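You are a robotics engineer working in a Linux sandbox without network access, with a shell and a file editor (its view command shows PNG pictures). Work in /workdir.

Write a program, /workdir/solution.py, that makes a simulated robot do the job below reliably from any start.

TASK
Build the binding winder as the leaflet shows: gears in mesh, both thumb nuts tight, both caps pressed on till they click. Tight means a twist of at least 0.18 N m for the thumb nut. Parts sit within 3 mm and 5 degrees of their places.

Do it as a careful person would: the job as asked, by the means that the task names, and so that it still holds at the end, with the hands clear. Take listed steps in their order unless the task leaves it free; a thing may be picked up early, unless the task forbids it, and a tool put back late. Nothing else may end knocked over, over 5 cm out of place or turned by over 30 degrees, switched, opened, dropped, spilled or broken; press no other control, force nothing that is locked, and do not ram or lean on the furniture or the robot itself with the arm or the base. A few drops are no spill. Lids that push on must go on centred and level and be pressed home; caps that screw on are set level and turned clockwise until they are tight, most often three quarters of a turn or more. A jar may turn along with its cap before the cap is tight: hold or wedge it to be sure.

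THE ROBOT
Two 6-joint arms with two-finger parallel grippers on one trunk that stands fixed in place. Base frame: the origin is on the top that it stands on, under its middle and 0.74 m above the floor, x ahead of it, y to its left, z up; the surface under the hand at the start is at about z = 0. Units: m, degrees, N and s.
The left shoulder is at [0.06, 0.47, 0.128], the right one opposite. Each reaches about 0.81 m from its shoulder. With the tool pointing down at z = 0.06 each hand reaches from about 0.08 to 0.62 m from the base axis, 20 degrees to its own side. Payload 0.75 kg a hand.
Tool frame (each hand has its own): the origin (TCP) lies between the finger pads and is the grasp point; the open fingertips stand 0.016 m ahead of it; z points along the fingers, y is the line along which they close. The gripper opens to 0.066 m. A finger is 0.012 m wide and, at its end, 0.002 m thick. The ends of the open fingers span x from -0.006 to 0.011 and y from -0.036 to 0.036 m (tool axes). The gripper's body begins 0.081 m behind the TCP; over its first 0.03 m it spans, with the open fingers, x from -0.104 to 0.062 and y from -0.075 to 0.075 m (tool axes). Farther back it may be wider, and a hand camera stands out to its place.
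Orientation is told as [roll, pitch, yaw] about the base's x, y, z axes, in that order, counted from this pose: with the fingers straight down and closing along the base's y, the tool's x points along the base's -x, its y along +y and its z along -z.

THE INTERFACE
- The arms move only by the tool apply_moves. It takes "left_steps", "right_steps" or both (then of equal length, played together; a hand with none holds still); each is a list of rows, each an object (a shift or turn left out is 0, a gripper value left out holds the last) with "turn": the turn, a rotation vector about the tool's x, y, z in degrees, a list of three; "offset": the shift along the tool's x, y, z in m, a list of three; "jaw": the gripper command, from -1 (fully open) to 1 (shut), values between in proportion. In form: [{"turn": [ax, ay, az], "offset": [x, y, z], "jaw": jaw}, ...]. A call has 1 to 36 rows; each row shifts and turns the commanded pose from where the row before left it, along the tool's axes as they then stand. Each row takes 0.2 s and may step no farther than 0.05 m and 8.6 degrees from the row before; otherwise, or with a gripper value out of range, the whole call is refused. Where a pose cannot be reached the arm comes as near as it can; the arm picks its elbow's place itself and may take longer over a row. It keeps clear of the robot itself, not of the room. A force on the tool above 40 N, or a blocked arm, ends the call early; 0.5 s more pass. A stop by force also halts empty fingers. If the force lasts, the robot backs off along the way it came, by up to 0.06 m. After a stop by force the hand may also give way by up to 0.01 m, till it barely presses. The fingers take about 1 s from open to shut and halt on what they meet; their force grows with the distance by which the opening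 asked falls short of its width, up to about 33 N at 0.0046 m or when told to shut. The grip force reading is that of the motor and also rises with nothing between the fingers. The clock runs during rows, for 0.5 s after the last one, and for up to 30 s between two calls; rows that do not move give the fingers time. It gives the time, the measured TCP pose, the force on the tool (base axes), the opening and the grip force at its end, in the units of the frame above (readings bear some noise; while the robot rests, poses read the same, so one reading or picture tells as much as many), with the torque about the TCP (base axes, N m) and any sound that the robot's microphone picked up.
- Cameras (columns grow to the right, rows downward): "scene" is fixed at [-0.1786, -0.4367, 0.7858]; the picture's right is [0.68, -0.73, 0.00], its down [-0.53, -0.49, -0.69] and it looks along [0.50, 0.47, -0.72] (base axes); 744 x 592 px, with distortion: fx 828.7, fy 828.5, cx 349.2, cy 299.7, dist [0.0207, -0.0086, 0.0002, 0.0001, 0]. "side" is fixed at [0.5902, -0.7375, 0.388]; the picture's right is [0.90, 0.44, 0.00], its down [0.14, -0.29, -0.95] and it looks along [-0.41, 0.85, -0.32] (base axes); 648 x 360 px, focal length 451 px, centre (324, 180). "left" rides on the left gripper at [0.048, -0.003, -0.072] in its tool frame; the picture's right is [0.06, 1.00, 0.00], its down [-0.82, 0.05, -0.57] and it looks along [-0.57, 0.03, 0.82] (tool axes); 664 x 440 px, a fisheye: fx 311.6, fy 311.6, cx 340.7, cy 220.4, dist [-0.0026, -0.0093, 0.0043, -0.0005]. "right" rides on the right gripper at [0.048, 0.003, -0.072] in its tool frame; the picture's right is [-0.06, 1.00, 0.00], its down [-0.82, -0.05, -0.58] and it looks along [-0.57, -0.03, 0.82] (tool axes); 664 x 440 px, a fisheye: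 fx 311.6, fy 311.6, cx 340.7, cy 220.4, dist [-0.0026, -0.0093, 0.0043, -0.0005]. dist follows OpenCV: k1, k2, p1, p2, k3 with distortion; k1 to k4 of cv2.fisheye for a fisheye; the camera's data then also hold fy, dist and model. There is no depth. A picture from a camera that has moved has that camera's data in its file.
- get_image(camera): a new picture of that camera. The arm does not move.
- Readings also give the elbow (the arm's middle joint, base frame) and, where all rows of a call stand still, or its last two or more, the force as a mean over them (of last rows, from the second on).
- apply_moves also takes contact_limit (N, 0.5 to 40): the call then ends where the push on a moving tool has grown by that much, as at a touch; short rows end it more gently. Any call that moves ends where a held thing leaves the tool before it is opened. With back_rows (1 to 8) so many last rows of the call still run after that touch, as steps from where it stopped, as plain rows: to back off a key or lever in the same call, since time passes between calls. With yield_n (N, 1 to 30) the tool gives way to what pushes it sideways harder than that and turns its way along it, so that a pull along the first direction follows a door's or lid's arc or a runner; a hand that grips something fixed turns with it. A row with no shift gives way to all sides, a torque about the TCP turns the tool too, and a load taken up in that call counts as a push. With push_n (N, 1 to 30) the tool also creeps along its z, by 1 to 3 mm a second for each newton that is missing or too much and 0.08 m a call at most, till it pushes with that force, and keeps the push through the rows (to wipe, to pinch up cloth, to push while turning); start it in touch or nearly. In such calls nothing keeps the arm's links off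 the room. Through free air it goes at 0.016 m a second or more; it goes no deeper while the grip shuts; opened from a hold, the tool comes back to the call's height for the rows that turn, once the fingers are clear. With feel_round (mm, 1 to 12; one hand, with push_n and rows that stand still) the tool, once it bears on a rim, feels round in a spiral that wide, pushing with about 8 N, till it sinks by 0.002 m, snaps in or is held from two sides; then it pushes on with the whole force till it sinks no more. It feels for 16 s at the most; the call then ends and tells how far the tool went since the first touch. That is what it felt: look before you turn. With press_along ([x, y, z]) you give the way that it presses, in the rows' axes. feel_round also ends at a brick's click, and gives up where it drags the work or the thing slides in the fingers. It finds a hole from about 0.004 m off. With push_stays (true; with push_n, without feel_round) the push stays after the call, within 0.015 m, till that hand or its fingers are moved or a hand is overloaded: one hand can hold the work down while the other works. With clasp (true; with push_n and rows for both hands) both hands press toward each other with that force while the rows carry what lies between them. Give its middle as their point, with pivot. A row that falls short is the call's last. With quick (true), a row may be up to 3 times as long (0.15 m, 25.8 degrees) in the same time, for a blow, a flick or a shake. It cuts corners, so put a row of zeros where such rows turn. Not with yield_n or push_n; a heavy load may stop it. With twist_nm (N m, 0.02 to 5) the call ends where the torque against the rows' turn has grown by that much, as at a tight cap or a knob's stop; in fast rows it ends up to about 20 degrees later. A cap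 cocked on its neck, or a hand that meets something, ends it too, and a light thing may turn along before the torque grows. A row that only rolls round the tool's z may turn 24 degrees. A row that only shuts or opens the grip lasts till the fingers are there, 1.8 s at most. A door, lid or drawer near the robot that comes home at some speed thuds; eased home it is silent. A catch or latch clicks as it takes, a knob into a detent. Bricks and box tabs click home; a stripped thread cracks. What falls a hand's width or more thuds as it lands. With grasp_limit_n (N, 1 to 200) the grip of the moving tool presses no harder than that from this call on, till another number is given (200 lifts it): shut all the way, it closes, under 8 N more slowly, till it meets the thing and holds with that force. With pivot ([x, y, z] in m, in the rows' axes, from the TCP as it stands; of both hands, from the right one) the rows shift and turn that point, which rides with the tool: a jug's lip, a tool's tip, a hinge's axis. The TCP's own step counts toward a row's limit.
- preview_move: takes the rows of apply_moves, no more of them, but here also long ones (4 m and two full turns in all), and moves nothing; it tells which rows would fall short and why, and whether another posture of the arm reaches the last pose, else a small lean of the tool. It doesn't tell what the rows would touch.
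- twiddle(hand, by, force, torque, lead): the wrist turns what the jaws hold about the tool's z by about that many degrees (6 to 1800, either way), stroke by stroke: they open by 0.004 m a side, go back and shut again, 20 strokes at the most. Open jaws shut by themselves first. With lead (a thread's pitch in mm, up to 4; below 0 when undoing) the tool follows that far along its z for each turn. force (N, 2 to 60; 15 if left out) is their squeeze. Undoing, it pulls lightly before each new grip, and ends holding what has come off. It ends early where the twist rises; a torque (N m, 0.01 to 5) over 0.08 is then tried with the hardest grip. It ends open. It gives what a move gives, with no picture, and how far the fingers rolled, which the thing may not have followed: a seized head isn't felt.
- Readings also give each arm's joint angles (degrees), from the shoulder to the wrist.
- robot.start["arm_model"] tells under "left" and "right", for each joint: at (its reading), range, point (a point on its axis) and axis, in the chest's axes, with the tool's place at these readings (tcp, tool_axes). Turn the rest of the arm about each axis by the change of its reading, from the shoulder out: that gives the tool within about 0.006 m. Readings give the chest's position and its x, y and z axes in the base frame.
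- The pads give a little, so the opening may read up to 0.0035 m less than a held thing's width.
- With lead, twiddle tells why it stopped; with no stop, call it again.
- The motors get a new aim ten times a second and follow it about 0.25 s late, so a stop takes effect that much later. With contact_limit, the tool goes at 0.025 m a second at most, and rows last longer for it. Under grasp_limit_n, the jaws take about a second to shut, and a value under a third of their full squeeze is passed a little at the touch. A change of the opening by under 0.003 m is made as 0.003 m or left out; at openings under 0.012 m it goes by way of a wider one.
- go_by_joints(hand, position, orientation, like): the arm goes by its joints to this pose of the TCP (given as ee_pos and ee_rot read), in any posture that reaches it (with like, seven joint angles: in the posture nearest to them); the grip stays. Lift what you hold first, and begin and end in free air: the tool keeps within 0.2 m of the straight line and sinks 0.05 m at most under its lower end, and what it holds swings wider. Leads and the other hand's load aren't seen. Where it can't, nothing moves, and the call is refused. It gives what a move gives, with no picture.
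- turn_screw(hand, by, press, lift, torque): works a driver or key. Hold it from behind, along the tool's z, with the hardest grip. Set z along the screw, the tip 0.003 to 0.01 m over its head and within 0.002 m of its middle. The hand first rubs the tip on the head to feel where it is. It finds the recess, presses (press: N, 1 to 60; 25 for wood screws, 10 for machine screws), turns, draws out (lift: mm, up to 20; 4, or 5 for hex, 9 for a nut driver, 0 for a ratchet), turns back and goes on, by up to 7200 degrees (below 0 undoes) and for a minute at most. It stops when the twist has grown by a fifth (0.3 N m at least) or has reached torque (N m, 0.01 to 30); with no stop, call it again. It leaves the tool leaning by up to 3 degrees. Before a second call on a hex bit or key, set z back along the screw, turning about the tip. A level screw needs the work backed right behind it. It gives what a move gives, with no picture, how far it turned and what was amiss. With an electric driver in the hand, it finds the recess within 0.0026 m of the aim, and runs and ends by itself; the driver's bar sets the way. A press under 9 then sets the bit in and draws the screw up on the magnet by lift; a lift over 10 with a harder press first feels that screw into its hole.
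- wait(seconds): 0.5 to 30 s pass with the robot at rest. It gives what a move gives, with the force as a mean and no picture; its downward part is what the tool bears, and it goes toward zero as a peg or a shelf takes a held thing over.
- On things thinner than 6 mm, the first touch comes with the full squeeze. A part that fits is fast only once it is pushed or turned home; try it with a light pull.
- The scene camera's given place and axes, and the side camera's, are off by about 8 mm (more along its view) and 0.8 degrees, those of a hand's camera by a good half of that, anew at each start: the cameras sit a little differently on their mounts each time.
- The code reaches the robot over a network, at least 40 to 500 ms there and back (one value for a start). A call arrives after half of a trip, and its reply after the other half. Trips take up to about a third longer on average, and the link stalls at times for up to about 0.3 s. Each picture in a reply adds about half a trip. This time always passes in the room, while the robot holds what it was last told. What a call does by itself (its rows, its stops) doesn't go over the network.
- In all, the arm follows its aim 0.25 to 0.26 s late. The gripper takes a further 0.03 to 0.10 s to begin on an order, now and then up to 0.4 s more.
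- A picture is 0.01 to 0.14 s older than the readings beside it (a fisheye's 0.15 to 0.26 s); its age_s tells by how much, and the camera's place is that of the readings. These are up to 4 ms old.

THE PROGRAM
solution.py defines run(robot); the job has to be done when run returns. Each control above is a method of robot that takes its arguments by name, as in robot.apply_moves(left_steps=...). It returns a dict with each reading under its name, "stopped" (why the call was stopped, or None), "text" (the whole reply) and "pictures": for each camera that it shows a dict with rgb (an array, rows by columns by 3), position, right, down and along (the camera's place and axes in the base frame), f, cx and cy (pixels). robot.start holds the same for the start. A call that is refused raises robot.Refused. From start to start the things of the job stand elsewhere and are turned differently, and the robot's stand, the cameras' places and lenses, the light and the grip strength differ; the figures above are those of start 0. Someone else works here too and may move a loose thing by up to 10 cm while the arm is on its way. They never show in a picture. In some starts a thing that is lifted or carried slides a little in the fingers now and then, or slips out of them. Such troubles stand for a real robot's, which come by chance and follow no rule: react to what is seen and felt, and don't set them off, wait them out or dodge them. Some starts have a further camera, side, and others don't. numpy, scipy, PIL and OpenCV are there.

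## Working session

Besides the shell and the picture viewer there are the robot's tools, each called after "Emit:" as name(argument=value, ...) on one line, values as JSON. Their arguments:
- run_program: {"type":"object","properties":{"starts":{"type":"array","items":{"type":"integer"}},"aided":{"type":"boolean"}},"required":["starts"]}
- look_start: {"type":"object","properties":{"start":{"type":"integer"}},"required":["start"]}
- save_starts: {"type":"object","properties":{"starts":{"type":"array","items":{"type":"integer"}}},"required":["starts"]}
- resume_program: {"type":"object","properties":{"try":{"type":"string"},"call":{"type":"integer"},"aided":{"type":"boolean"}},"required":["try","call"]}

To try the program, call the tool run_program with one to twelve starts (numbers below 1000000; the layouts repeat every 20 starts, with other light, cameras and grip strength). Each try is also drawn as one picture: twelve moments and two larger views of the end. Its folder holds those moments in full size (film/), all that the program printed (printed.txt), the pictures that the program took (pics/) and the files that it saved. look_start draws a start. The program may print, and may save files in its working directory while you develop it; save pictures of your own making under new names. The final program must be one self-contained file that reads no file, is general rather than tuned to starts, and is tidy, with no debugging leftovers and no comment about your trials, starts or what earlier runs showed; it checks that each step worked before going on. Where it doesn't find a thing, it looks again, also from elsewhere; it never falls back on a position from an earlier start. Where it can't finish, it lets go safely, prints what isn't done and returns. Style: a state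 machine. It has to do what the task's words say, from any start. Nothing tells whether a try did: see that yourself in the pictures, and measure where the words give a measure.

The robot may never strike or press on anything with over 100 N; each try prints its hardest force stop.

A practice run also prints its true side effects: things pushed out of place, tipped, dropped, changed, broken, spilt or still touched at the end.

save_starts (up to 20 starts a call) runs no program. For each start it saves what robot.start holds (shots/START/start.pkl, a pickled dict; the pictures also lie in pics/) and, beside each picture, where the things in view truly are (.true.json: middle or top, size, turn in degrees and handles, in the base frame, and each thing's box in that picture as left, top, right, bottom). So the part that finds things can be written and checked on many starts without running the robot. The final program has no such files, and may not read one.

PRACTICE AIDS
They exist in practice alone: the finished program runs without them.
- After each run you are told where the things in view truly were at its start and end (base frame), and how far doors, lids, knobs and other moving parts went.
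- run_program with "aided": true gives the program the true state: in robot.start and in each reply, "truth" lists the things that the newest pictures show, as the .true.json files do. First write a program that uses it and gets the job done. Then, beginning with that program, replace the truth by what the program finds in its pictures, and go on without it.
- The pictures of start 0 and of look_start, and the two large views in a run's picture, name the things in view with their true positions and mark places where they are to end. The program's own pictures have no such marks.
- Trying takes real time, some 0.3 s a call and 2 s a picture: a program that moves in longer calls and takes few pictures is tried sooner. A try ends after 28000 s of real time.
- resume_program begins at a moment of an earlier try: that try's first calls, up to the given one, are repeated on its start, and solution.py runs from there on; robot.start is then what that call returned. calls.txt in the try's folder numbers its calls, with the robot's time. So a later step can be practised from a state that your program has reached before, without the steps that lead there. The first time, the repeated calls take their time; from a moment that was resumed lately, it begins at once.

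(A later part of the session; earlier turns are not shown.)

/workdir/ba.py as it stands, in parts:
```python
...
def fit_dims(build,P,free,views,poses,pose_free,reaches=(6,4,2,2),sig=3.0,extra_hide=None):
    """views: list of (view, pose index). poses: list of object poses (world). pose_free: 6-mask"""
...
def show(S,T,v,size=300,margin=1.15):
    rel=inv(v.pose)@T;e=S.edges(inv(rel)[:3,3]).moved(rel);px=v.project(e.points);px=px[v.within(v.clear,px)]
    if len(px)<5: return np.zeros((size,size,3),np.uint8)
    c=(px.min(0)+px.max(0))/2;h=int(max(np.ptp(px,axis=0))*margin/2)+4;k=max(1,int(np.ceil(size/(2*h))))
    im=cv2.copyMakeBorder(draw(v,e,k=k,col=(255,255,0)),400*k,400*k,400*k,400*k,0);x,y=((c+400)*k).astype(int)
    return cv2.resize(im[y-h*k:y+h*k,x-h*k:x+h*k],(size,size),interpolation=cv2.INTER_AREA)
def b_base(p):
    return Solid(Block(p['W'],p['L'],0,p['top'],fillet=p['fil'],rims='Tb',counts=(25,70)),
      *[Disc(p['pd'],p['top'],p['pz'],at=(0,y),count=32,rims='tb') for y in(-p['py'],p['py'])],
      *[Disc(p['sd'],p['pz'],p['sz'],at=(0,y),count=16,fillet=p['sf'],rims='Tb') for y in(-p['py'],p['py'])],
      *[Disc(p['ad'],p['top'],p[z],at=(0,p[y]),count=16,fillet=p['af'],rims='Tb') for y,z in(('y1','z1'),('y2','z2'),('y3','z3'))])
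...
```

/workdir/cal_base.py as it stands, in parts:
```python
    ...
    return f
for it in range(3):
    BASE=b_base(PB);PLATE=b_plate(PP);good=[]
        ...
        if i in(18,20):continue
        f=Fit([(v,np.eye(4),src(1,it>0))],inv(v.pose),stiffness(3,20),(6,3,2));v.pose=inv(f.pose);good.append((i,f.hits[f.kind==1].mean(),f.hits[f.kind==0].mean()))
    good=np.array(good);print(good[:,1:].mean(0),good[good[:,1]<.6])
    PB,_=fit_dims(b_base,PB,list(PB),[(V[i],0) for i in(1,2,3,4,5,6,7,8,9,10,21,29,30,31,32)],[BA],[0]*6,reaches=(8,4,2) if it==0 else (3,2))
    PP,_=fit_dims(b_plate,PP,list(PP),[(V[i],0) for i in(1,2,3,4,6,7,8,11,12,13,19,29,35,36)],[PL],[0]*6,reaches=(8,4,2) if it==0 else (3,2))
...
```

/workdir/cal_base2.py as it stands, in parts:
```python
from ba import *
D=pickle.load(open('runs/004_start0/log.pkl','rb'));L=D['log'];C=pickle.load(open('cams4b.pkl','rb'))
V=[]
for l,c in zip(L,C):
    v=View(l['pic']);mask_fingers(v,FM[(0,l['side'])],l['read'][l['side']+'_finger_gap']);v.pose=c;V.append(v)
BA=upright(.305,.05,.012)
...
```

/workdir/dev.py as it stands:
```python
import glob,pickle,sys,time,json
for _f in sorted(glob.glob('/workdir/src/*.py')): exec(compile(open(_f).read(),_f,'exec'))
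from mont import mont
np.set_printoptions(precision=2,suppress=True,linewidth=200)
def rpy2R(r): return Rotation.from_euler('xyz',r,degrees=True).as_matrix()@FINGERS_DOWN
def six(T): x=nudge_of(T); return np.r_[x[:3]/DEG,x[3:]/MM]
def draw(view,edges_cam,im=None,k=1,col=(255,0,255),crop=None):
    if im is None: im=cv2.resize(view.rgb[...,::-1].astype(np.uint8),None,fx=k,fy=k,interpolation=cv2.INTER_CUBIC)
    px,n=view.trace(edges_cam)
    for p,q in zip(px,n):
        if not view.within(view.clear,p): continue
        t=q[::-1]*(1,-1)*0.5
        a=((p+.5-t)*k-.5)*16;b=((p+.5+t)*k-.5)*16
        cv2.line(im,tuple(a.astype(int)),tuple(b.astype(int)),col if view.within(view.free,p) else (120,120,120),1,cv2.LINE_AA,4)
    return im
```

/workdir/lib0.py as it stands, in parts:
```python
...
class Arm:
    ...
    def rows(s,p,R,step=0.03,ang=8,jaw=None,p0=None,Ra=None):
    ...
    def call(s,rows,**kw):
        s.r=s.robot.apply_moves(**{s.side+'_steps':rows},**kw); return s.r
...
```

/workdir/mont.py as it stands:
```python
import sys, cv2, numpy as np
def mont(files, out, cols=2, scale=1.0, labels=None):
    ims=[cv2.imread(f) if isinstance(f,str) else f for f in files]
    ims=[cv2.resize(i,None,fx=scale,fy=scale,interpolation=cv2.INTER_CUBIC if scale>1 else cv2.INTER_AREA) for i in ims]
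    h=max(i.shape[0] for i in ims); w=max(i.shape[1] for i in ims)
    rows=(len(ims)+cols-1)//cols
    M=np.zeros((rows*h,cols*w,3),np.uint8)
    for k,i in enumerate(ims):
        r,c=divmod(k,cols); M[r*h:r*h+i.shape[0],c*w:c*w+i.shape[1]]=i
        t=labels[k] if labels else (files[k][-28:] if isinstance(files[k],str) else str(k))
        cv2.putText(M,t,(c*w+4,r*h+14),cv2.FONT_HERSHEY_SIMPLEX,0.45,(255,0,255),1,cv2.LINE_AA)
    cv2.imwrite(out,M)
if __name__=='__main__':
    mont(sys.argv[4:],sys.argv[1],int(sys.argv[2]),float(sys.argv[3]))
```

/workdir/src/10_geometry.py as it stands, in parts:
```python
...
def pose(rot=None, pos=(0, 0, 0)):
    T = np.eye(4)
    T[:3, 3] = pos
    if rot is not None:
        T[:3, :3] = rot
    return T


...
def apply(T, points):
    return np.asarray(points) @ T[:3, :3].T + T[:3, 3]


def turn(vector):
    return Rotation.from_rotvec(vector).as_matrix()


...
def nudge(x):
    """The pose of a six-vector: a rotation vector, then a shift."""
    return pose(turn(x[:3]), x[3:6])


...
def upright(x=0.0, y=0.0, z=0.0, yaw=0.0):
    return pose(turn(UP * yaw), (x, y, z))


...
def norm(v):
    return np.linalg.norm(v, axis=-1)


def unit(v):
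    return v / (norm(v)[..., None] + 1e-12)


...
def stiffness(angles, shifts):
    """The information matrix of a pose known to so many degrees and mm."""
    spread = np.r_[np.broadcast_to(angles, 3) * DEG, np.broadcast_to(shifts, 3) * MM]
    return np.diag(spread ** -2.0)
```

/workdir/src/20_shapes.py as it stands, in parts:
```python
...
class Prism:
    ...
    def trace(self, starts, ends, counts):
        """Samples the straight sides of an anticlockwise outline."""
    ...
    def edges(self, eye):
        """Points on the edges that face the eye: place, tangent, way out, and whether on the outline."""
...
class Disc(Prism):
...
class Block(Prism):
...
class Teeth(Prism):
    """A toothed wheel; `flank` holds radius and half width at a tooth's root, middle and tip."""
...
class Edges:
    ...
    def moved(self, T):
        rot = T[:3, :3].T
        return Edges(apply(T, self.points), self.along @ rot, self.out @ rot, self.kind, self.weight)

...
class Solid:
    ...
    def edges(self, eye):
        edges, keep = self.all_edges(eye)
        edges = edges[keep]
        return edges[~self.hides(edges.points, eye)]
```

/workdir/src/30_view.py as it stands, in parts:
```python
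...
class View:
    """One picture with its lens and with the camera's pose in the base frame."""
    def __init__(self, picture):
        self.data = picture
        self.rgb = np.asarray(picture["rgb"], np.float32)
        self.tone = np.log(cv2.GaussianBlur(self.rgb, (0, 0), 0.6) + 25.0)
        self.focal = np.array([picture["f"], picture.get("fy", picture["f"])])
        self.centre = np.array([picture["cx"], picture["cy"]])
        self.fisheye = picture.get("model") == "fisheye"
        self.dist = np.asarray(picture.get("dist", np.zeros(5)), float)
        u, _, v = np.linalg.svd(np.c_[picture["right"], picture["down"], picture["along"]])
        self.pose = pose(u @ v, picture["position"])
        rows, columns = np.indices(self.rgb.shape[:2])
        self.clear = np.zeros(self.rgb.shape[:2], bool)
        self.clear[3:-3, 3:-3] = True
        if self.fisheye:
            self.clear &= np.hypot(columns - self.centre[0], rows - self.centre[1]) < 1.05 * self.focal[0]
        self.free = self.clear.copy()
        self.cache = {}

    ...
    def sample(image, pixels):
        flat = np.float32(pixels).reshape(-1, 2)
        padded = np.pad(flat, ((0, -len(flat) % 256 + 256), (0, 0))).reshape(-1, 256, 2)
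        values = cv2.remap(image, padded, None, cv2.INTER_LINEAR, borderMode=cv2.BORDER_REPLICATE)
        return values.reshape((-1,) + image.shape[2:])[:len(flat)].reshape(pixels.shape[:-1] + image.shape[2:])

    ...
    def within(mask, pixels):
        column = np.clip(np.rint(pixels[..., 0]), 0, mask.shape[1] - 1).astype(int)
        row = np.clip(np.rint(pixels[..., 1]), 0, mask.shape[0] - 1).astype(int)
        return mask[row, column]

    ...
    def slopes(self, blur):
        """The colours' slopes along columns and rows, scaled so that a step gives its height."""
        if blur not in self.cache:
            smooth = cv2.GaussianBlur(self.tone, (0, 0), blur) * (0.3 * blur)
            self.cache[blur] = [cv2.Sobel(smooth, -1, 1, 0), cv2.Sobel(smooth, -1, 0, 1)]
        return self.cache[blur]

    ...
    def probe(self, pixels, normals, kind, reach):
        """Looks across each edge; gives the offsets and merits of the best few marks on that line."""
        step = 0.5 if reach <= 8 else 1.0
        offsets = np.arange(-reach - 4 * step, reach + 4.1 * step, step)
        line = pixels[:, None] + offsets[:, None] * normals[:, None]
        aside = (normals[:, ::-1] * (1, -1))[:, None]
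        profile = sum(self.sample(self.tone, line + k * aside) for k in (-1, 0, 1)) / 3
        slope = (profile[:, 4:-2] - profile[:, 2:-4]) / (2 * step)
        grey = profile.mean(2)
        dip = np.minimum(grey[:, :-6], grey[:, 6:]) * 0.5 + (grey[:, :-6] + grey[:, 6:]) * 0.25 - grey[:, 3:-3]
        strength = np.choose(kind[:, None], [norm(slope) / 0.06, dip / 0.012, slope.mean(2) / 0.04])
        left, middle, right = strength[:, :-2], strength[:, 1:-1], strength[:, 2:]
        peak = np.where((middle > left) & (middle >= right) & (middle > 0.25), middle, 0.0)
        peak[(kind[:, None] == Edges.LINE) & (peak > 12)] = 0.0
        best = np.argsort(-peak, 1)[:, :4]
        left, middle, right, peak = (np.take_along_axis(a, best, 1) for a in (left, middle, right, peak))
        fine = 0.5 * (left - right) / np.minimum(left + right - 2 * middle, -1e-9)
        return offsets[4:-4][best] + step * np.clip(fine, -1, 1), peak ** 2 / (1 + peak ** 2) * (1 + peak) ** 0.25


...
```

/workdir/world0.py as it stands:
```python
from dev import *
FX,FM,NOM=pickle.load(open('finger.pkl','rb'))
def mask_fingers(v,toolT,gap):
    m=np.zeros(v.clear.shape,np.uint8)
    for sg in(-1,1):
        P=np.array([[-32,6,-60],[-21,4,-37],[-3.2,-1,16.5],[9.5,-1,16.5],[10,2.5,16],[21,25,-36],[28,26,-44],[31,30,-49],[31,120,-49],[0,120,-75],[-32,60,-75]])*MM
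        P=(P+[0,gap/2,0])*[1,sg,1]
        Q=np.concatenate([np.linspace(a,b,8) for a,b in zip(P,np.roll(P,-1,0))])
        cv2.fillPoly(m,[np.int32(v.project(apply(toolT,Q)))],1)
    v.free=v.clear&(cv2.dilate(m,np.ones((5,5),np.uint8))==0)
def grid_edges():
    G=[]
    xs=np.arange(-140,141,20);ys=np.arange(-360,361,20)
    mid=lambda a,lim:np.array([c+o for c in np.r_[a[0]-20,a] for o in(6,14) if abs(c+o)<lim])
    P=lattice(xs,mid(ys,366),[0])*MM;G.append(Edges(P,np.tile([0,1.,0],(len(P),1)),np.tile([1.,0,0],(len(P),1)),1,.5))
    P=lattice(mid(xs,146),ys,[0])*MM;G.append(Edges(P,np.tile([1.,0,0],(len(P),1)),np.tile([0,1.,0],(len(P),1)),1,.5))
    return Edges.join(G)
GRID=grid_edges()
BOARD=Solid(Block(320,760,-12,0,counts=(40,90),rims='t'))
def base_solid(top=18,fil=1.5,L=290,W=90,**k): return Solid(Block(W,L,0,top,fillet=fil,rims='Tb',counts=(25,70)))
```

View /workdir/view/a.png

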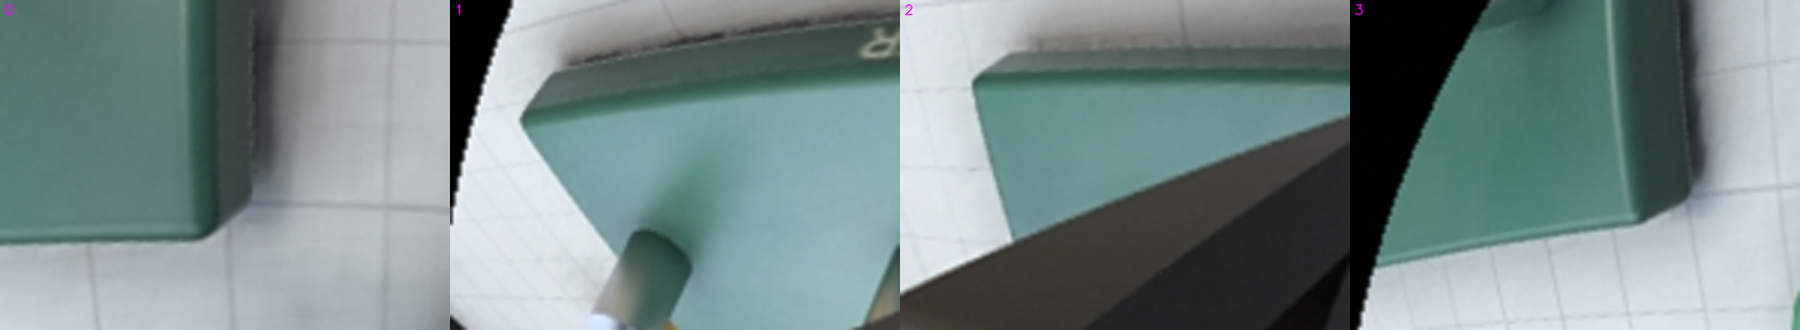

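```bash
cd /workdir; python3 - <<'E'
s=open('src/30_view.py').read()
s=s.replace("""        self.rgb = np.asarray(picture["rgb"], np.float32)
        self.tone = np.log(cv2.GaussianBlur(self.rgb, (0, 0), 0.6) + 25.0)
""","""        self.rgb = cv2.GaussianBlur(np.asarray(picture["rgb"], np.float32), (0, 0), 0.6)
""")
s=s.replace("cv2.GaussianBlur(self.tone, (0, 0), blur)","cv2.GaussianBlur(np.log(self.rgb + 25), (0, 0), blur)")
s=s.replace("""        profile = sum(self.sample(self.tone, line + k * aside) for k in (-1, 0, 1)) / 3
""","""        profile = sum(self.sample(self.rgb, line + k * aside) for k in (-1, 0, 1)) / 3 + 25
        profile /= profile.mean((1, 2), keepdims=True)
""")
open('src/30_view.py','w').write(s)
E
sed -i "s/^PB=dict.*/PB=dict(W=90,L=290,top=18,fil=2.5,pd=18,pz=40,py=125,sd=6,sz=58,sf=.8,ad=8,af=.8,y1=-51.5,y2=9,y3=51.5,z1=40,z2=46,z3=40)/; s/    PB,_=fit_dims/    if 0:PB,_=fit_dims/; s/rims='Tb',counts=(25,70)/XX/" cal_base.py; sed -i "s/fillet=p\['fil'\],rims='Tb',counts=(25,70)/fillet=p['fil'],rims='T',counts=(25,70)/" ba.py; sed -i "s/f=Fit(\[(v,np.eye(4),src(1,it>0))\]/f=Fit([(v,np.eye(4),src(1,0))]/; s/range(3)/range(2)/" cal_base.py; python3 cal_base.py | tail -3; python3 cal_base2.py | tail -5
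```

```text
 [23.    0.39  0.82]
 [24.    0.52  0.8 ]]
W=40.06(0.06) L=280.14(0.08) t=8.30(0.02) fil=0.61(0.08) sd=7.12(0.07) py=125.05(0.05) hd=21.74(0.04) md=9.09(0.12) y1=-51.68(0.04) y2=8.71(0.08) y3=51.40(0.04) | rms 0.23 n 2329
W=88.64(0.07) L=287.87(0.11) top=16.98(0.12) fil=-0.53(0.23) | rms 0.27 n 1316
W=87.40(0.04) L=288.87(0.08) fil=0.94(0.13) | rms 0.40 n 786
pd=17.89(0.03) top=18.08(0.05) pz=40.12(0.03) | rms 0.35 n 1221
ad=7.79(0.03) top=18.23(0.04) y1=-51.58(0.03) y2=8.96(0.03) y3=51.45(0.03) | rms 0.25 n 842
ad=5.68(0.03) z1=40.17(0.06) z2=46.21(0.05) z3=40.21(0.05) y1=-51.55(0.04) y2=8.97(0.03) y3=51.46(0.04) sd=4.07(0.06) sz=58.14(0.05) py=124.91(0.05) | rms 0.30 n 892
```

```bash
cd /workdir; cat > cal_base3.py <<'E'
from ba import *
D=pickle.load(open('runs/004_start0/log.pkl','rb'));L=D['log'];C=pickle.load(open('cams4b.pkl','rb'))
BA=upright(.305,.05,.012);S=Solid(Block(88.4,288,1,17,rims='Tb',counts=(25,70)))
R={0:[],1:[]}
for i,(l,c) in enumerate(zip(L,C)):
    if i in(18,20,22,23,24,25,16):continue
    v=View(l['pic']);mask_fingers(v,FM[(0,l['side'])],l['read'][l['side']+'_finger_gap']);v.pose=c
    rel=inv(c)@BA;eye=inv(rel)[:3,3];e=S.edges(eye);px,n=v.trace(e.moved(rel));k=v.within(v.free,px)&(norm(e.points-eye)<.22);e=e[k];px=px[k];n=n[k]
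    if len(e)==0:continue
    s=np.arange(-6,6.1,.25);pr=v.sample(v.rgb,px[:,None]+s[:,None]*n[:,None]);g=pr[...,1]-pr[...,0]
    d=np.diff(g,axis=1);o=s[np.argmin(d,1)]+.125
    rays=v.rays(px+o[:,None]*n)@rel[:3,:3]
    for P,t,ou,r in zip(e.points,e.along,e.out,rays):
        m=unit(np.cross(t,r));m*=np.sign(m@ou);ax=0 if abs(t[1])>.5 else 1
        R[ax].append((np.degrees(np.arctan2(m[2],abs(m[ax]))),m@eye*1000,np.sign(m[ax])))
for ax,H in((0,45),(1,145)):
    A=np.array(R[ax])
    for sg in(-1,1):
      print(ax,sg,end=': ')
      for lo in range(-70,70,10):
        k=(A[:,0]>=lo)&(A[:,0]<lo+10)&(A[:,2]==sg)
        if k.sum()>5:
            ph=np.radians(A[k,0]);print(f'{lo+5}:{np.median(A[k,1]-H*np.cos(ph)-18*np.maximum(np.sin(ph),0)):.2f}',end=' ')
      print()
E
python3 cal_base3.py
```

```text
0 -1: -45:-3.24 -35:-2.68 -25:-1.96 -5:-1.53 5:-0.99 15:-1.09 
0 1: -25:-1.66 -15:-2.99 -5:-0.77 15:-0.66 25:-0.97 35:-1.04 45:-1.36 55:-1.02 
1 -1: -35:-2.98 -15:-1.81 -5:-0.81 25:-1.36 35:-1.74 45:-1.81 
1 1: -45:-2.54 -35:-2.57 -15:-1.57 -5:-0.83 25:-1.08 35:-1.23 45:-1.50 
```

```bash
cd /workdir; cat > cal_parts.py <<'E'
from ba import *
D=pickle.load(open('runs/004_start0/log.pkl','rb'));L=D['log'];C=pickle.load(open('cams4b.pkl','rb'))
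V=[]
for l,c in zip(L,C):
    v=View(l['pic']);mask_fingers(v,FM[(0,l['side'])],l['read'][l['side']+'_finger_gap']);v.pose=c;V.append(v)
def teeth(n,p): return Teeth(n,[p['r0'],p['w0'],p['r1'],p['w1'],p['r2'],p['w2']],0,p['t'],rims='tb')
def tall(n): return lambda p:Solid(teeth(n,p),Disc(p['hd'],p['t'],p['hz'],count=36,fillet=p['hf']),Block(p['sq'],p['sq'],p['hz'],p['sz'],counts=(5,5)),Disc(p['pd'],p['sz'],p['pz'],count=16,fillet=.8,rims='Ts'))
def mid(p): return Solid(teeth(16,p),Disc(p['hd'],p['t'],p['hz'],count=36,fillet=p['hf']),Disc(p['bd'],0,p['hz'],count=16,hole=True))
def puck(p): return Solid(Disc(p['d'],0,p['h'],count=40,fillet=p['f']))
def reel(p): return Solid(Disc(p['d'],0,p['t0'],count=72,rims='tb'),Disc(p['cd'],p['t0'],p['t1'],count=72,rims='bs'),Disc(p['d'],p['t1'],p['h'],count=72,rims='tb'),Block(p['sq'],p['sq'],0,p['h'],counts=(6,6),hole=True))
def crank(p): return Solid(Disc(p['d'],0,p['h'],count=40,fillet=p['f']),Block(p['sq'],p['sq'],0,p['h'],counts=(6,6),hole=True),Block(p['a1']-10,p['aw'],p['a0'],p['at'],at=((p['a1']+10)/2,0),counts=(14,5),fillet=.5),Disc(p['kd'],p['at'],p['kz'],at=(p['kx'],0),count=32,fillet=p['kf'],rims='Tbs'))
def search(S,T,vs,yaws,tilts=((0,0),)):
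    best=None
    for y in yaws:
      for t in tilts:
        T1=pose(turn(np.r_[t,0]*DEG)@turn(UP*y*DEG),T[:3,3])
        f=Fit([(v,v.pose,S.edges) for v in vs],T1,stiffness([3,3,10] if len(tilts)>1 else [.1,.1,10],[3,3,3 if len(tilts)>1 else .1]),(6,3,2))
        if best is None or f.share>best.share:best=f
    print('  share %.2f'%best.share,six(best.pose));return best.pose
ims=[]
def job(name,b,P,T,idx,yaws,tilts=((0,0),),fixed=(),showi=None):
    print(name);vs=[V[i] for i in idx]
    T=search(b(P),T,vs,yaws,tilts)
    P,Ts=fit_dims(b,P,[k for k in P if k not in fixed],[(v,0) for v in vs],[T],[1]*6 if len(tilts)>1 else [0,0,1,1,1,0],reaches=(8,5,3,2,2),sig=2)
    print('  ',six(Ts[0]));ims.extend(show(b(P),Ts[0],V[i],440) for i in showi)
G=lambda R:dict(r0=R-3.7,w0=2.8,r1=R,w1=2.1,r2=R+2.6,w2=.9,t=10)
job('large',tall(24),dict(G(36),hd=20,hz=31,hf=.5,sq=12,sz=44,pd=6,pz=52),upright(.214,-.177,.012),(28,41,42,43,44,45,31,32),[16,23.5],showi=(42,43))
job('small',tall(12),dict(G(18),hd=20,hz=31,hf=.5,sq=12,sz=54,pd=6,pz=62),upright(.15,-.028,0),(22,24,25,26,41,43,44),[-98,-83],showi=(22,24))
job('mid',mid,dict(G(24),hd=20,hz=21,hf=.5,bd=8.6),upright(.185,.042,.010),(22,23,24,25,26,6,7),[102,113],((0,-22),(0,-20)),showi=(22,6))
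job('reel',reel,dict(d=55,t0=2,t1=22,h=24,cd=48,sq=12.6),upright(.367,.302,.012),(14,15,16,3,6,21),[-153],showi=(15,))
job('crank',crank,dict(d=25,h=13,f=.5,sq=12.6,a1=53,aw=16,a0=0,at=8,kd=18,kz=40,kx=45,kf=3),upright(.36+.0205*.454,-.305+.0205*.891,.012),(37,38,39,40,45,41,33),[-117],showi=(38,40))
job('nut',puck,dict(d=26,h=16,f=1),upright(.358,-.137,.012),(31,32,33,34,35,36,12,4,45),[0],showi=(33,))
job('ccap',puck,dict(d=19,h=13,f=1),upright(.461,-.119,.012),(33,34,35,36,12,45,41),[0],showi=(35,))
job('rcap',puck,dict(d=28,h=13,f=1),upright(.371,.231,.012),(14,15,17,13,21,6),[0],showi=(17,))
mont(ims,'view/a.png',4)
E
time python3 cal_parts.py
```

```text
large
  share 0.79 [  -0.05    0.07   15.45  214.06 -176.58   12.01]
r0=32.43(0.09) w0=2.72(0.59) r1=35.96(0.96) w1=1.98(0.60) r2=38.61(0.03) w2=0.88(0.60) t=9.95(0.04) hd=19.72(0.07) hz=31.62(0.08) hf=0.56(0.16) sq=9.99(0.05) sz=43.38(0.12) pd=3.88(0.10) pz=52.01(0.14) | rms 0.32 n 1245
   [  -0.05    0.07   15.47  214.01 -176.56   12.01]
small
  share 0.78 [ -0.01  -0.01 -98.01 150.09 -27.65   0.07]
r0=14.28(0.17) w0=2.70(0.59) r1=17.96(0.96) w1=1.96(0.60) r2=20.48(0.05) w2=0.86(0.60) t=10.07(0.07) hd=19.52(0.08) hz=31.14(0.10) hf=0.11(0.18) sq=9.89(0.06) sz=53.34(0.12) pd=5.95(0.09) pz=61.99(0.14) | rms 0.30 n 888
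   [ -0.01  -0.01 -98.03 150.07 -27.57   0.07]
mid
  share 0.93 [-21.94 -14.28 112.71 185.24  42.37   9.87]
r0=20.31(0.12) w0=2.68(0.59) r1=23.97(0.96) w1=2.00(0.60) r2=26.63(0.03) w2=0.93(0.60) t=9.92(0.08) hd=19.96(0.05) hz=20.90(0.09) hf=-0.20(0.12) bd=8.11(0.06) | rms 0.22 n 1329
   [-21.9  -14.23 112.7  185.21  42.37   9.94]
reel
  share 0.55 [   0.07    0.04 -160.13  367.01  301.97   12.04]
d=56.13(0.03) t0=2.05(0.06) t1=21.59(0.05) h=23.66(0.04) cd=50.79(0.10) sq=10.67(0.06) | rms 0.29 n 846
   [   0.07    0.03 -152.69  367.28  302.31   12.04]
crank
  share 0.50 [  -0.05   -0.08 -116.52  369.21 -286.3    12.05]
d=25.73(0.06) h=13.42(0.05) f=0.58(0.12) sq=10.59(0.08) a1=51.37(0.06) aw=12.95(0.07) a0=0.31(0.08) at=7.61(0.07) kd=17.80(0.05) kz=40.80(0.13) kx=43.86(0.04) kf=5.39(0.17) | rms 0.31 n 1057
   [  -0.05   -0.08 -117.33  369.21 -286.89   12.05]
nut
  share 0.78 [  -0.01    0.02   -4.45  358.2  -136.94   11.92]
d=25.89(0.07) h=15.51(0.09) f=0.94(0.14) | rms 0.42 n 325
   [  -0.01    0.02   -4.44  358.16 -136.86   11.92]
ccap
  share 0.89 [  -0.01    0.01   15.57  460.99 -118.98   11.92]
d=18.62(0.07) h=12.78(0.10) f=1.31(0.15) | rms 0.29 n 406
   [  -0.01    0.01   15.56  461.09 -118.89   11.92]
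rcap
  share 0.84 [  0.01   0.01   5.03 371.2  231.18  11.85]
d=27.69(0.07) h=12.86(0.11) f=1.18(0.16) | rms 0.34 n 337
   [  0.01   0.01   5.05 371.26 231.15  11.85]
real	0m14.974s
user	0m23.381s
sys	0m0.548s
```

View /workdir/view/a.png

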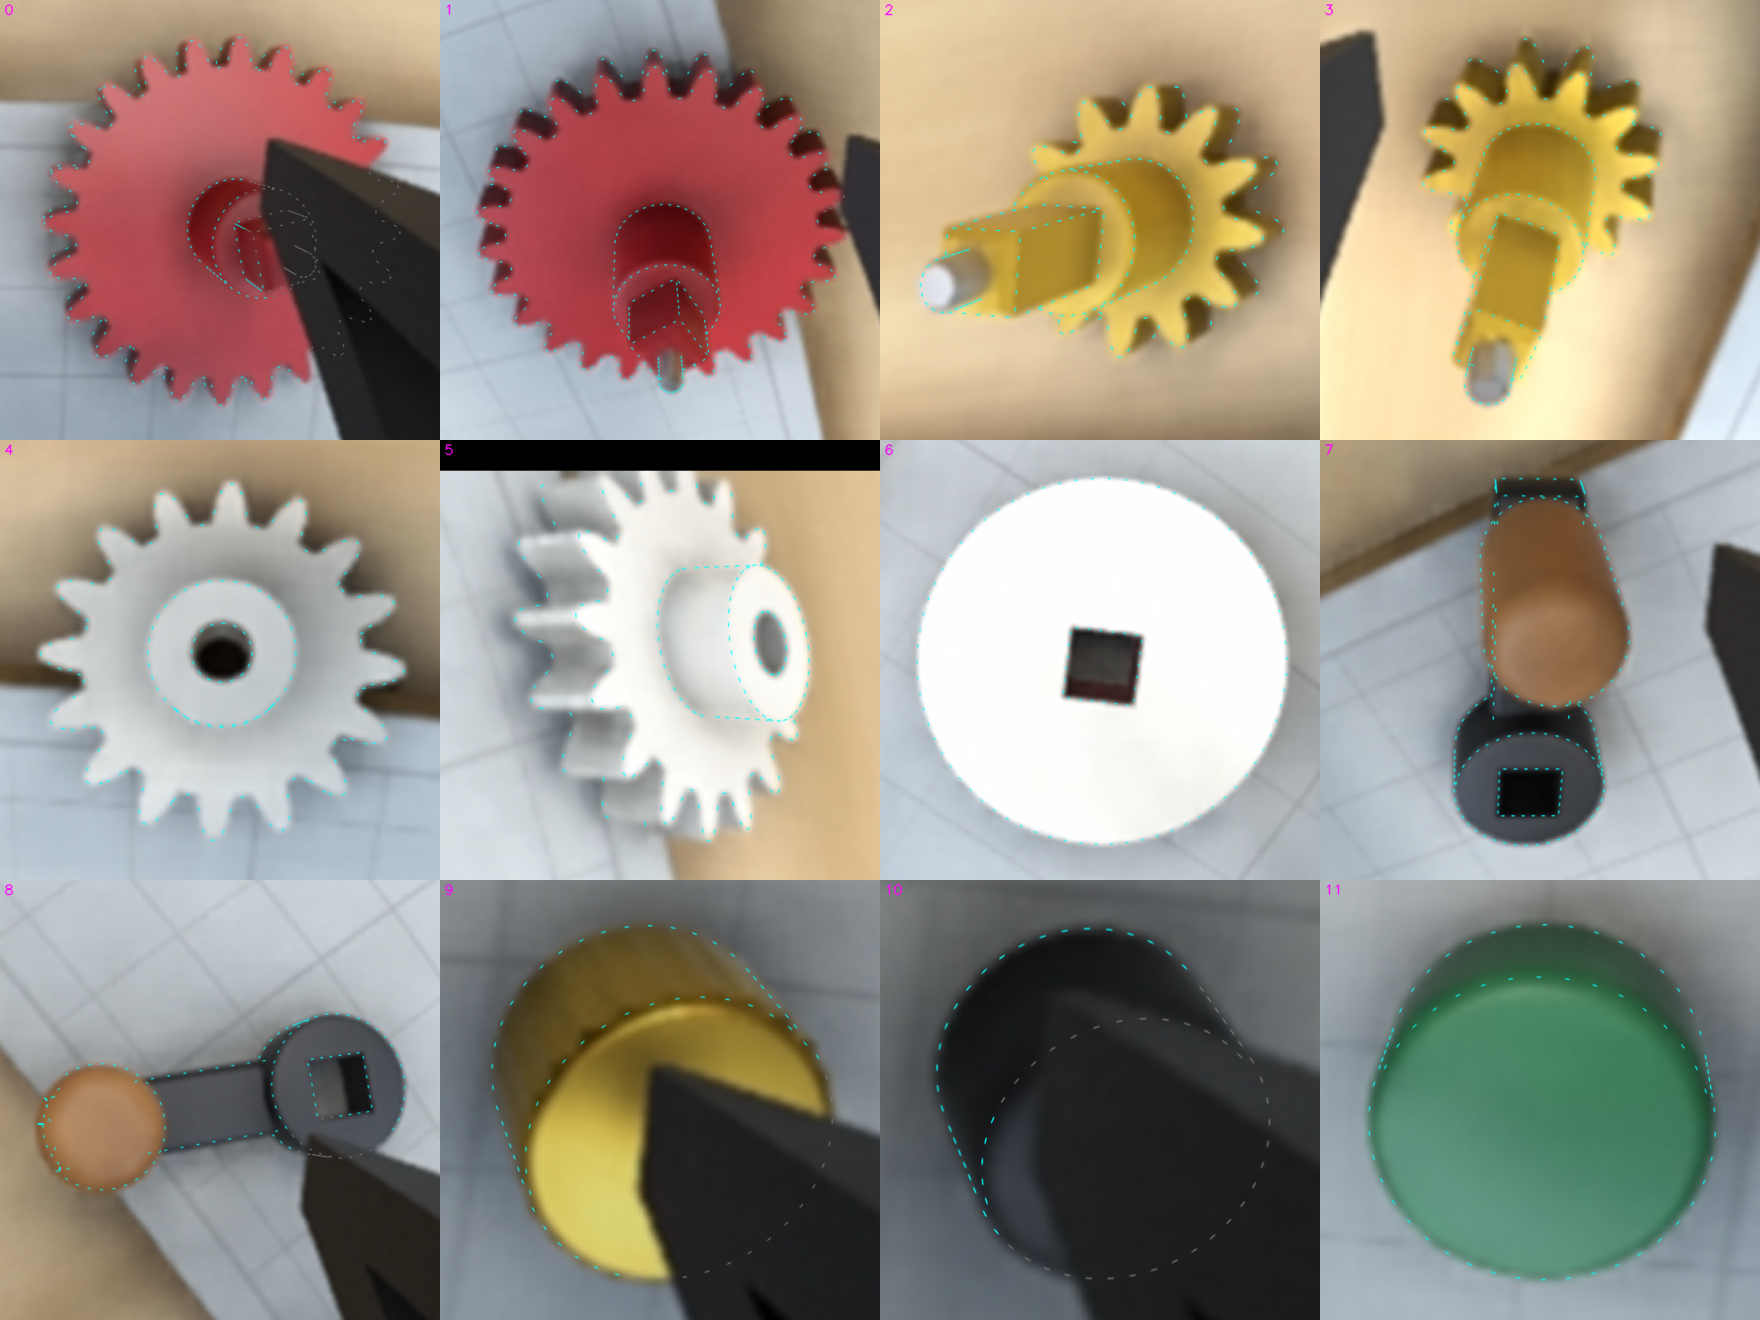

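```bash
cd /workdir
cat > cal_kin.py <<'E'
from world0 import *
from scipy.optimize import least_squares
D=pickle.load(open('runs/004_start0/log.pkl','rb'));L=D['log'];C=pickle.load(open('cams4b.pkl','rb'))
J6=[0,1,3,4,5,6]
class Chain:
    def __init__(s,m):
        s.at=np.radians(m['at'])[J6];s.pt=np.array(m['point'])[J6]+[0,0,.128];s.ax=unit(np.array(m['axis'])[J6]);u,_,v=np.linalg.svd(np.array(m['tool_axes']).T);s.T=pose(u@v,np.array(m['tcp'])+[0,0,.128])
    def fk(s,q):
        T=np.eye(4);P=[];A=[]
        for p,a,d in zip(s.pt,s.ax,q-s.at):
            P.append(apply(T,p));A.append(T[:3,:3]@a);R=turn(a*d);T=T@pose(R,p-R@p)
        return T@s.T,np.array(P),np.array(A)
for side in('left','right'):
    ch=Chain(D['model'][side]);idx=[i for i,l in enumerate(L) if l['side']==side and i not in(18,20,23,24,16,49)]
    Q=[np.radians(L[i]['read'][side+'_joint angles'])[J6] for i in idx]
    Te=[pose(rpy2R(L[i]['read'][side+'_ee_rot']),L[i]['read'][side+'_ee_pos']) for i in idx]
    Tc=[View(L[i]['pic']).pose@inv(NOM[side]) for i in idx]
    print(side,'fk-ee',np.std([six(inv(ch.fk(q)[0])@t) for q,t in zip(Q,Te)],0),'cam-ee',np.std([six(inv(a)@t) for a,t in zip(Tc,Te)],0),np.mean([six(inv(a)@t) for a,t in zip(Tc,Te)],0))
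    for name,TT in(('ee',Te),('cam',Tc)):
      for mode in(0,1,2):
        def pred(x,q,T):
            T0,P,A=ch.fk(q);g=dot(np.cross(P[4]-P,-UP),A)/.5
            T1=ch.fk(q+x[:6]*DEG+(mode>1)*np.r_[0,x[18:20],0,0,0]*g*DEG)[0]
            return nudge(x[6:12]*np.r_[[DEG]*3,[MM]*3]*(mode>0))@T1@inv(T0)@T@nudge(x[12:18]*np.r_[[DEG]*3,[MM]*3])
        def res(x): return np.r_[np.concatenate([six(inv(pred(x,q,T))@C[i]@FM[(0,side)])/[.15,.15,.15,.4,.4,.4] for i,q,T in zip(idx,Q,TT)]),x/np.r_[[4]*6,[1]*3,[5]*3,[.5]*3,[3]*3,1,1]]
        r=least_squares(res,np.zeros(20),loss='soft_l1')
        R=r.fun[:-20].reshape(-1,6)*[.15,.15,.15,.4,.4,.4]
        print(name,mode,'res',R.std(0),'dq',r.x[:6],'B',r.x[6:12],'M',r.x[12:18],r.x[18:])
    if side=='left':print(np.c_[idx,R][:14])
E
time python3 cal_kin.py
```

```text
left fk-ee [0.04 0.05 0.04 0.22 0.2  0.3 ] cam-ee [0.05 0.09 0.09 0.39 0.43 0.34] [ 0.03 -0.06 -0.02 -0.4  -0.1  -0.09]
ee 0 res [0.08 0.2  0.08 0.49 0.47 0.48] dq [-0.4  -0.14 -0.13  1.12  0.27  0.95] B [ 0. -0. -0. -0. -0. -0.] M [ 0.   -0.01 -0.04 -0.29  0.19  1.16] [0. 0.]
ee 1 res [0.07 0.2  0.09 0.38 0.45 0.45] dq [-0.33 -0.06 -0.29  1.11  0.28  0.98] B [-0.03  0.06  0.05  0.02  0.99  0.12] M [-0.06 -0.01 -0.04 -0.24 -0.24  1.05] [0. 0.]
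ee 2 res [0.07 0.19 0.09 0.39 0.45 0.43] dq [-0.33 -0.13 -0.01  1.11  0.32  0.99] B [-0.03  0.05  0.05  0.05  1.06 -0.17] M [-0.06 -0.   -0.03 -0.25 -0.25  0.99] [ 0.07 -0.55]
cam 0 res [0.07 0.15 0.03 0.3  0.26 0.37] dq [-0.4  -0.06 -0.27  1.11  0.32  1.  ] B [-0.  0. -0. -0. -0. -0.] M [ 0.04 -0.05 -0.03 -0.38  0.37  1.11] [0. 0.]
cam 1 res [0.07 0.15 0.02 0.17 0.19 0.32] dq [-0.32 -0.08 -0.41  1.06  0.41  1.03] B [-0.02  0.12  0.05 -0.04  0.47 -0.98] M [-0.01 -0.08 -0.03 -0.41  0.11  0.27] [0. 0.]
cam 2 res [0.06 0.15 0.02 0.18 0.19 0.29] dq [-0.32 -0.16 -0.18  1.06  0.44  1.04] B [-0.02  0.11  0.04 -0.01  0.52 -1.25] M [-0.01 -0.08 -0.02 -0.41  0.09  0.25] [ 0.07 -0.43]
[[ 0.    0.04  0.06 -0.07 -0.13 -0.14 -0.9 ]
 [ 1.    0.02 -0.06  0.02 -0.01  0.16  0.23]
 [ 2.    0.04 -0.02  0.02  0.06  0.25  0.21]
 [ 3.   -0.06  0.    0.02  0.03 -0.01  0.22]
 [ 4.    0.03  0.03 -0.01 -0.07  0.19 -0.02]
 [ 5.    0.05  0.03  0.01 -0.05  0.22  0.04]
 [ 6.    0.04  0.03  0.01 -0.11 -0.08 -0.06]
 [ 7.   -0.02 -0.01 -0.01  0.04 -0.09  0.21]
 [ 8.   -0.01 -0.   -0.   -0.05  0.14  0.15]
 [ 9.    0.06  0.31 -0.   -0.44  0.12 -0.19]
 [10.   -0.01 -0.04  0.06 -0.16  0.03  0.22]
 [11.    0.09 -0.41  0.03  0.55 -0.24  0.07]
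 [12.    0.06 -0.24  0.01  0.08  0.03 -0.07]
 [13.   -0.23 -0.35 -0.01  0.09 -0.46  0.3 ]]
right fk-ee [0.04 0.06 0.05 0.17 0.21 0.27] cam-ee [0.1  0.12 0.11 0.4  0.48 0.31] [ 0.06 -0.06  0.01 -0.37 -0.18 -0.  ]
ee 0 res [0.16 0.22 0.15 0.74 0.68 0.52] dq [ 0.78  0.09  0.12 -1.53 -0.9  -3.43] B [-0.  0.  0. -0.  0. -0.] M [ 0.06 -0.18 -0.03  0.66  1.16 -0.89] [0. 0.]
ee 1 res [0.11 0.21 0.13 0.34 0.5  0.46] dq [ 0.79 -0.14 -0.12 -1.7  -0.76 -3.65] B [-0.18  0.35 -0.29 -1.23  1.64 -0.13] M [ 0.03 -0.23 -0.05  0.21  0.48  0.36] [0. 0.]
ee 2 res [0.11 0.21 0.13 0.35 0.48 0.46] dq [ 0.8  -0.06  0.03 -1.69 -0.77 -3.66] B [-0.19  0.34 -0.3  -1.23  1.5   0.04] M [ 0.03 -0.22 -0.05  0.21  0.48  0.52] [-0.04 -0.34]
cam 0 res [0.12 0.17 0.06 0.55 0.53 0.42] dq [ 0.79  0.05  0.08 -1.55 -0.88 -3.44] B [-0. -0.  0. -0. -0.  0.] M [ 0.13 -0.18 -0.03  0.39  0.97 -0.47] [0. 0.]
cam 1 res [0.07 0.15 0.05 0.13 0.17 0.37] dq [ 0.85 -0.33 -0.15 -1.72 -0.69 -3.61] B [-0.3   0.43 -0.28 -1.16  1.11 -1.79] M [ 0.06 -0.24 -0.03 -0.11  0.35  0.1 ] [0. 0.]
cam 2 res [0.08 0.15 0.05 0.13 0.16 0.36] dq [ 0.85 -0.23 -0.33 -1.71 -0.73 -3.61] B [-0.3   0.43 -0.28 -1.16  1.09 -1.51] M [ 0.06 -0.25 -0.03 -0.11  0.35  0.1 ] [-0.07  0.35]
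real	0m20.544s
user	0m20.625s
sys	0m0.116s
```

```bash
cd /workdir
cat > e3.py <<'E'
LOG=[]
def run(robot):
    A=Arm(robot,'left');rng=np.random.default_rng(0)
    def rec(tag): LOG.append(dict(tag=tag,p=A.p.copy(),R=A.R.copy(),read={k:v for k,v in A.r.items() if k not in('pictures','truth')}))
    def go(d,rpy=(0,0,0),tag='',step=.03,**kw):
        p=A.p+np.array(d)/1000;R=rpy2R(rpy);A.call(A.rows(p,R,step=step),**kw);A.p=p;A.R=R;rec(tag)
    def wait(t=.5,tag='wait'): A.r=robot.wait(seconds=t);rec(tag)
    rec('start')
    go((np.array([.3,.1,.12])-A.p)*1000);wait();wait(2);wait(5)
    for ax in range(3):
        for sg in(1,-1):
            for k in range(9):
                d=np.zeros(3);d[ax]=2*sg;go(d,tag=f'ax{ax}')
            wait()
    for k in range(50):
        go((np.array([.3,.1,.12])-A.p)*1000+rng.normal(size=3)*6,rng.normal(size=3)*1.2,tag='rand')
        if k%5==0:wait()
    go((np.array([.3,.27,.06])-A.p)*1000,tag='above');A.call([{'jaw':1}]);rec('shut')
    go((0,0,-10),tag='pre');go((0,0,-40),tag='contact',step=.004,contact_limit=4);wait();go((0,0,0),tag='zero');go((0,0,30),tag='up');go((0,0,-15),tag='down')
    go((0,0,-25),tag='contact8',step=.004,contact_limit=10);wait();go((0,0,30),tag='up');go((0,0,-15),tag='down')
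    A.call([{}]*15,push_n=5);rec('push5');wait();go((0,0,0),tag='zero');A.call([{}]*10,push_n=20);rec('push20');wait();go((0,0,30),tag='up');go((0,0,-15),tag='down')
    for k in range(14):go((0,0,-3),tag='press')
    go((0,0,80),tag='up')
    pickle.dump(dict(log=LOG,model=robot.start['arm_model']),open('log.pkl','wb'))
E
cat lib0.py e3.py > solution.py
```

```text
(no output)
```

Emit:
run_program(starts=[6])

```text
start 6: the program ran to its end; ended at 168 s after 158 calls; force stops 2, the hardest at 45 N; side effects: none; picture: runs/005_start6/film.png
truly, at the start (base frame, m): large gear middle [0.158, -0.085, 0.033], turned 108.0 degrees; small gear middle [0.302, 0.386, 0.043], turned 117.0 degrees; middle gear middle [0.151, 0.142, 0.011], turned -106.0 degrees; bridge plate middle [0.445, 0.05, 0.028], turned -90.0 degrees; crank middle [0.412, -0.197, 0.032], turned -143.0 degrees; binding reel middle [0.406, 0.282, 0.024], turned 115.0 degrees; thumb nut middle [0.322, 0.226, 0.02], turned 0.0 degrees; thumb nut middle [0.39, -0.125, 0.02], turned -155.0 degrees; crank cap middle [0.384, -0.068, 0.019], turned 62.0 degrees; reel cap middle [0.39, 0.071, 0.019], turned -109.0 degrees; winder base middle [0.305, 0.05, 0.041], turned -90.0 degrees; grey project board middle [0.35, 0.05, 0.012], turned -90.0 degrees; winder leaflet middle [0.627, 0.031, 0.133], turned -89.0 degrees; turned star flag middle [0.395, -0.394, 0.001], its own corners [[0.422, -0.432, 0.001], [0.42, -0.356, 0.001], [0.322, -0.394, 0.0], [0.322, -0.394, 0.0]], 100% lying open; turned holly flag middle [0.267, -0.396, 0.001], its own corners [[0.291, -0.435, 0.001], [0.294, -0.36, 0.001], [0.193, -0.393, 0.0], [0.193, -0.393, 0.0]], 100% lying open; turned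 deer flag middle [0.394, -0.505, 0.001], its own corners [[0.42, -0.543, 0.001], [0.42, -0.467, 0.001], [0.32, -0.505, 0.001], [0.32, -0.505, 0.001]], 100% lying open
truly, at the end (base frame, m): large gear middle [0.158, -0.085, 0.033], turned 108.0 degrees; small gear middle [0.302, 0.386, 0.043], turned 117.0 degrees; middle gear middle [0.151, 0.142, 0.011], turned -106.0 degrees; bridge plate middle [0.445, 0.05, 0.028], turned -90.0 degrees; crank middle [0.412, -0.197, 0.032], turned -143.0 degrees; binding reel middle [0.406, 0.282, 0.024], turned 115.0 degrees; thumb nut middle [0.322, 0.226, 0.02], turned 0.0 degrees; thumb nut middle [0.39, -0.125, 0.02], turned -155.0 degrees; crank cap middle [0.384, -0.068, 0.019], turned 62.0 degrees; reel cap middle [0.39, 0.071, 0.019], turned -109.0 degrees; winder base middle [0.305, 0.05, 0.041], turned -90.0 degrees; grey project board middle [0.35, 0.05, 0.012], turned -90.0 degrees; turned star flag middle [0.395, -0.394, 0.001], its own corners [[0.422, -0.432, 0.001], [0.42, -0.356, 0.001], [0.322, -0.394, 0.0], [0.322, -0.394, 0.0]], 100% lying open; turned holly flag middle [0.267, -0.396, 0.001], its own corners [[0.291, -0.435, 0.001], [0.294, -0.36, 0.001], [0.193, -0.393, 0.0], [0.193, -0.393, 0.0]], 100% lying open; winder leaflet middle [0.627, 0.031, 0.133], turned -89.0 degrees; turned deer flag middle [0.394, -0.505, 0.001], its own corners [[0.42, -0.543, 0.001], [0.42, -0.467, 0.001], [0.32, -0.505, 0.001], [0.32, -0.505, 0.001]], 100% lying open
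```

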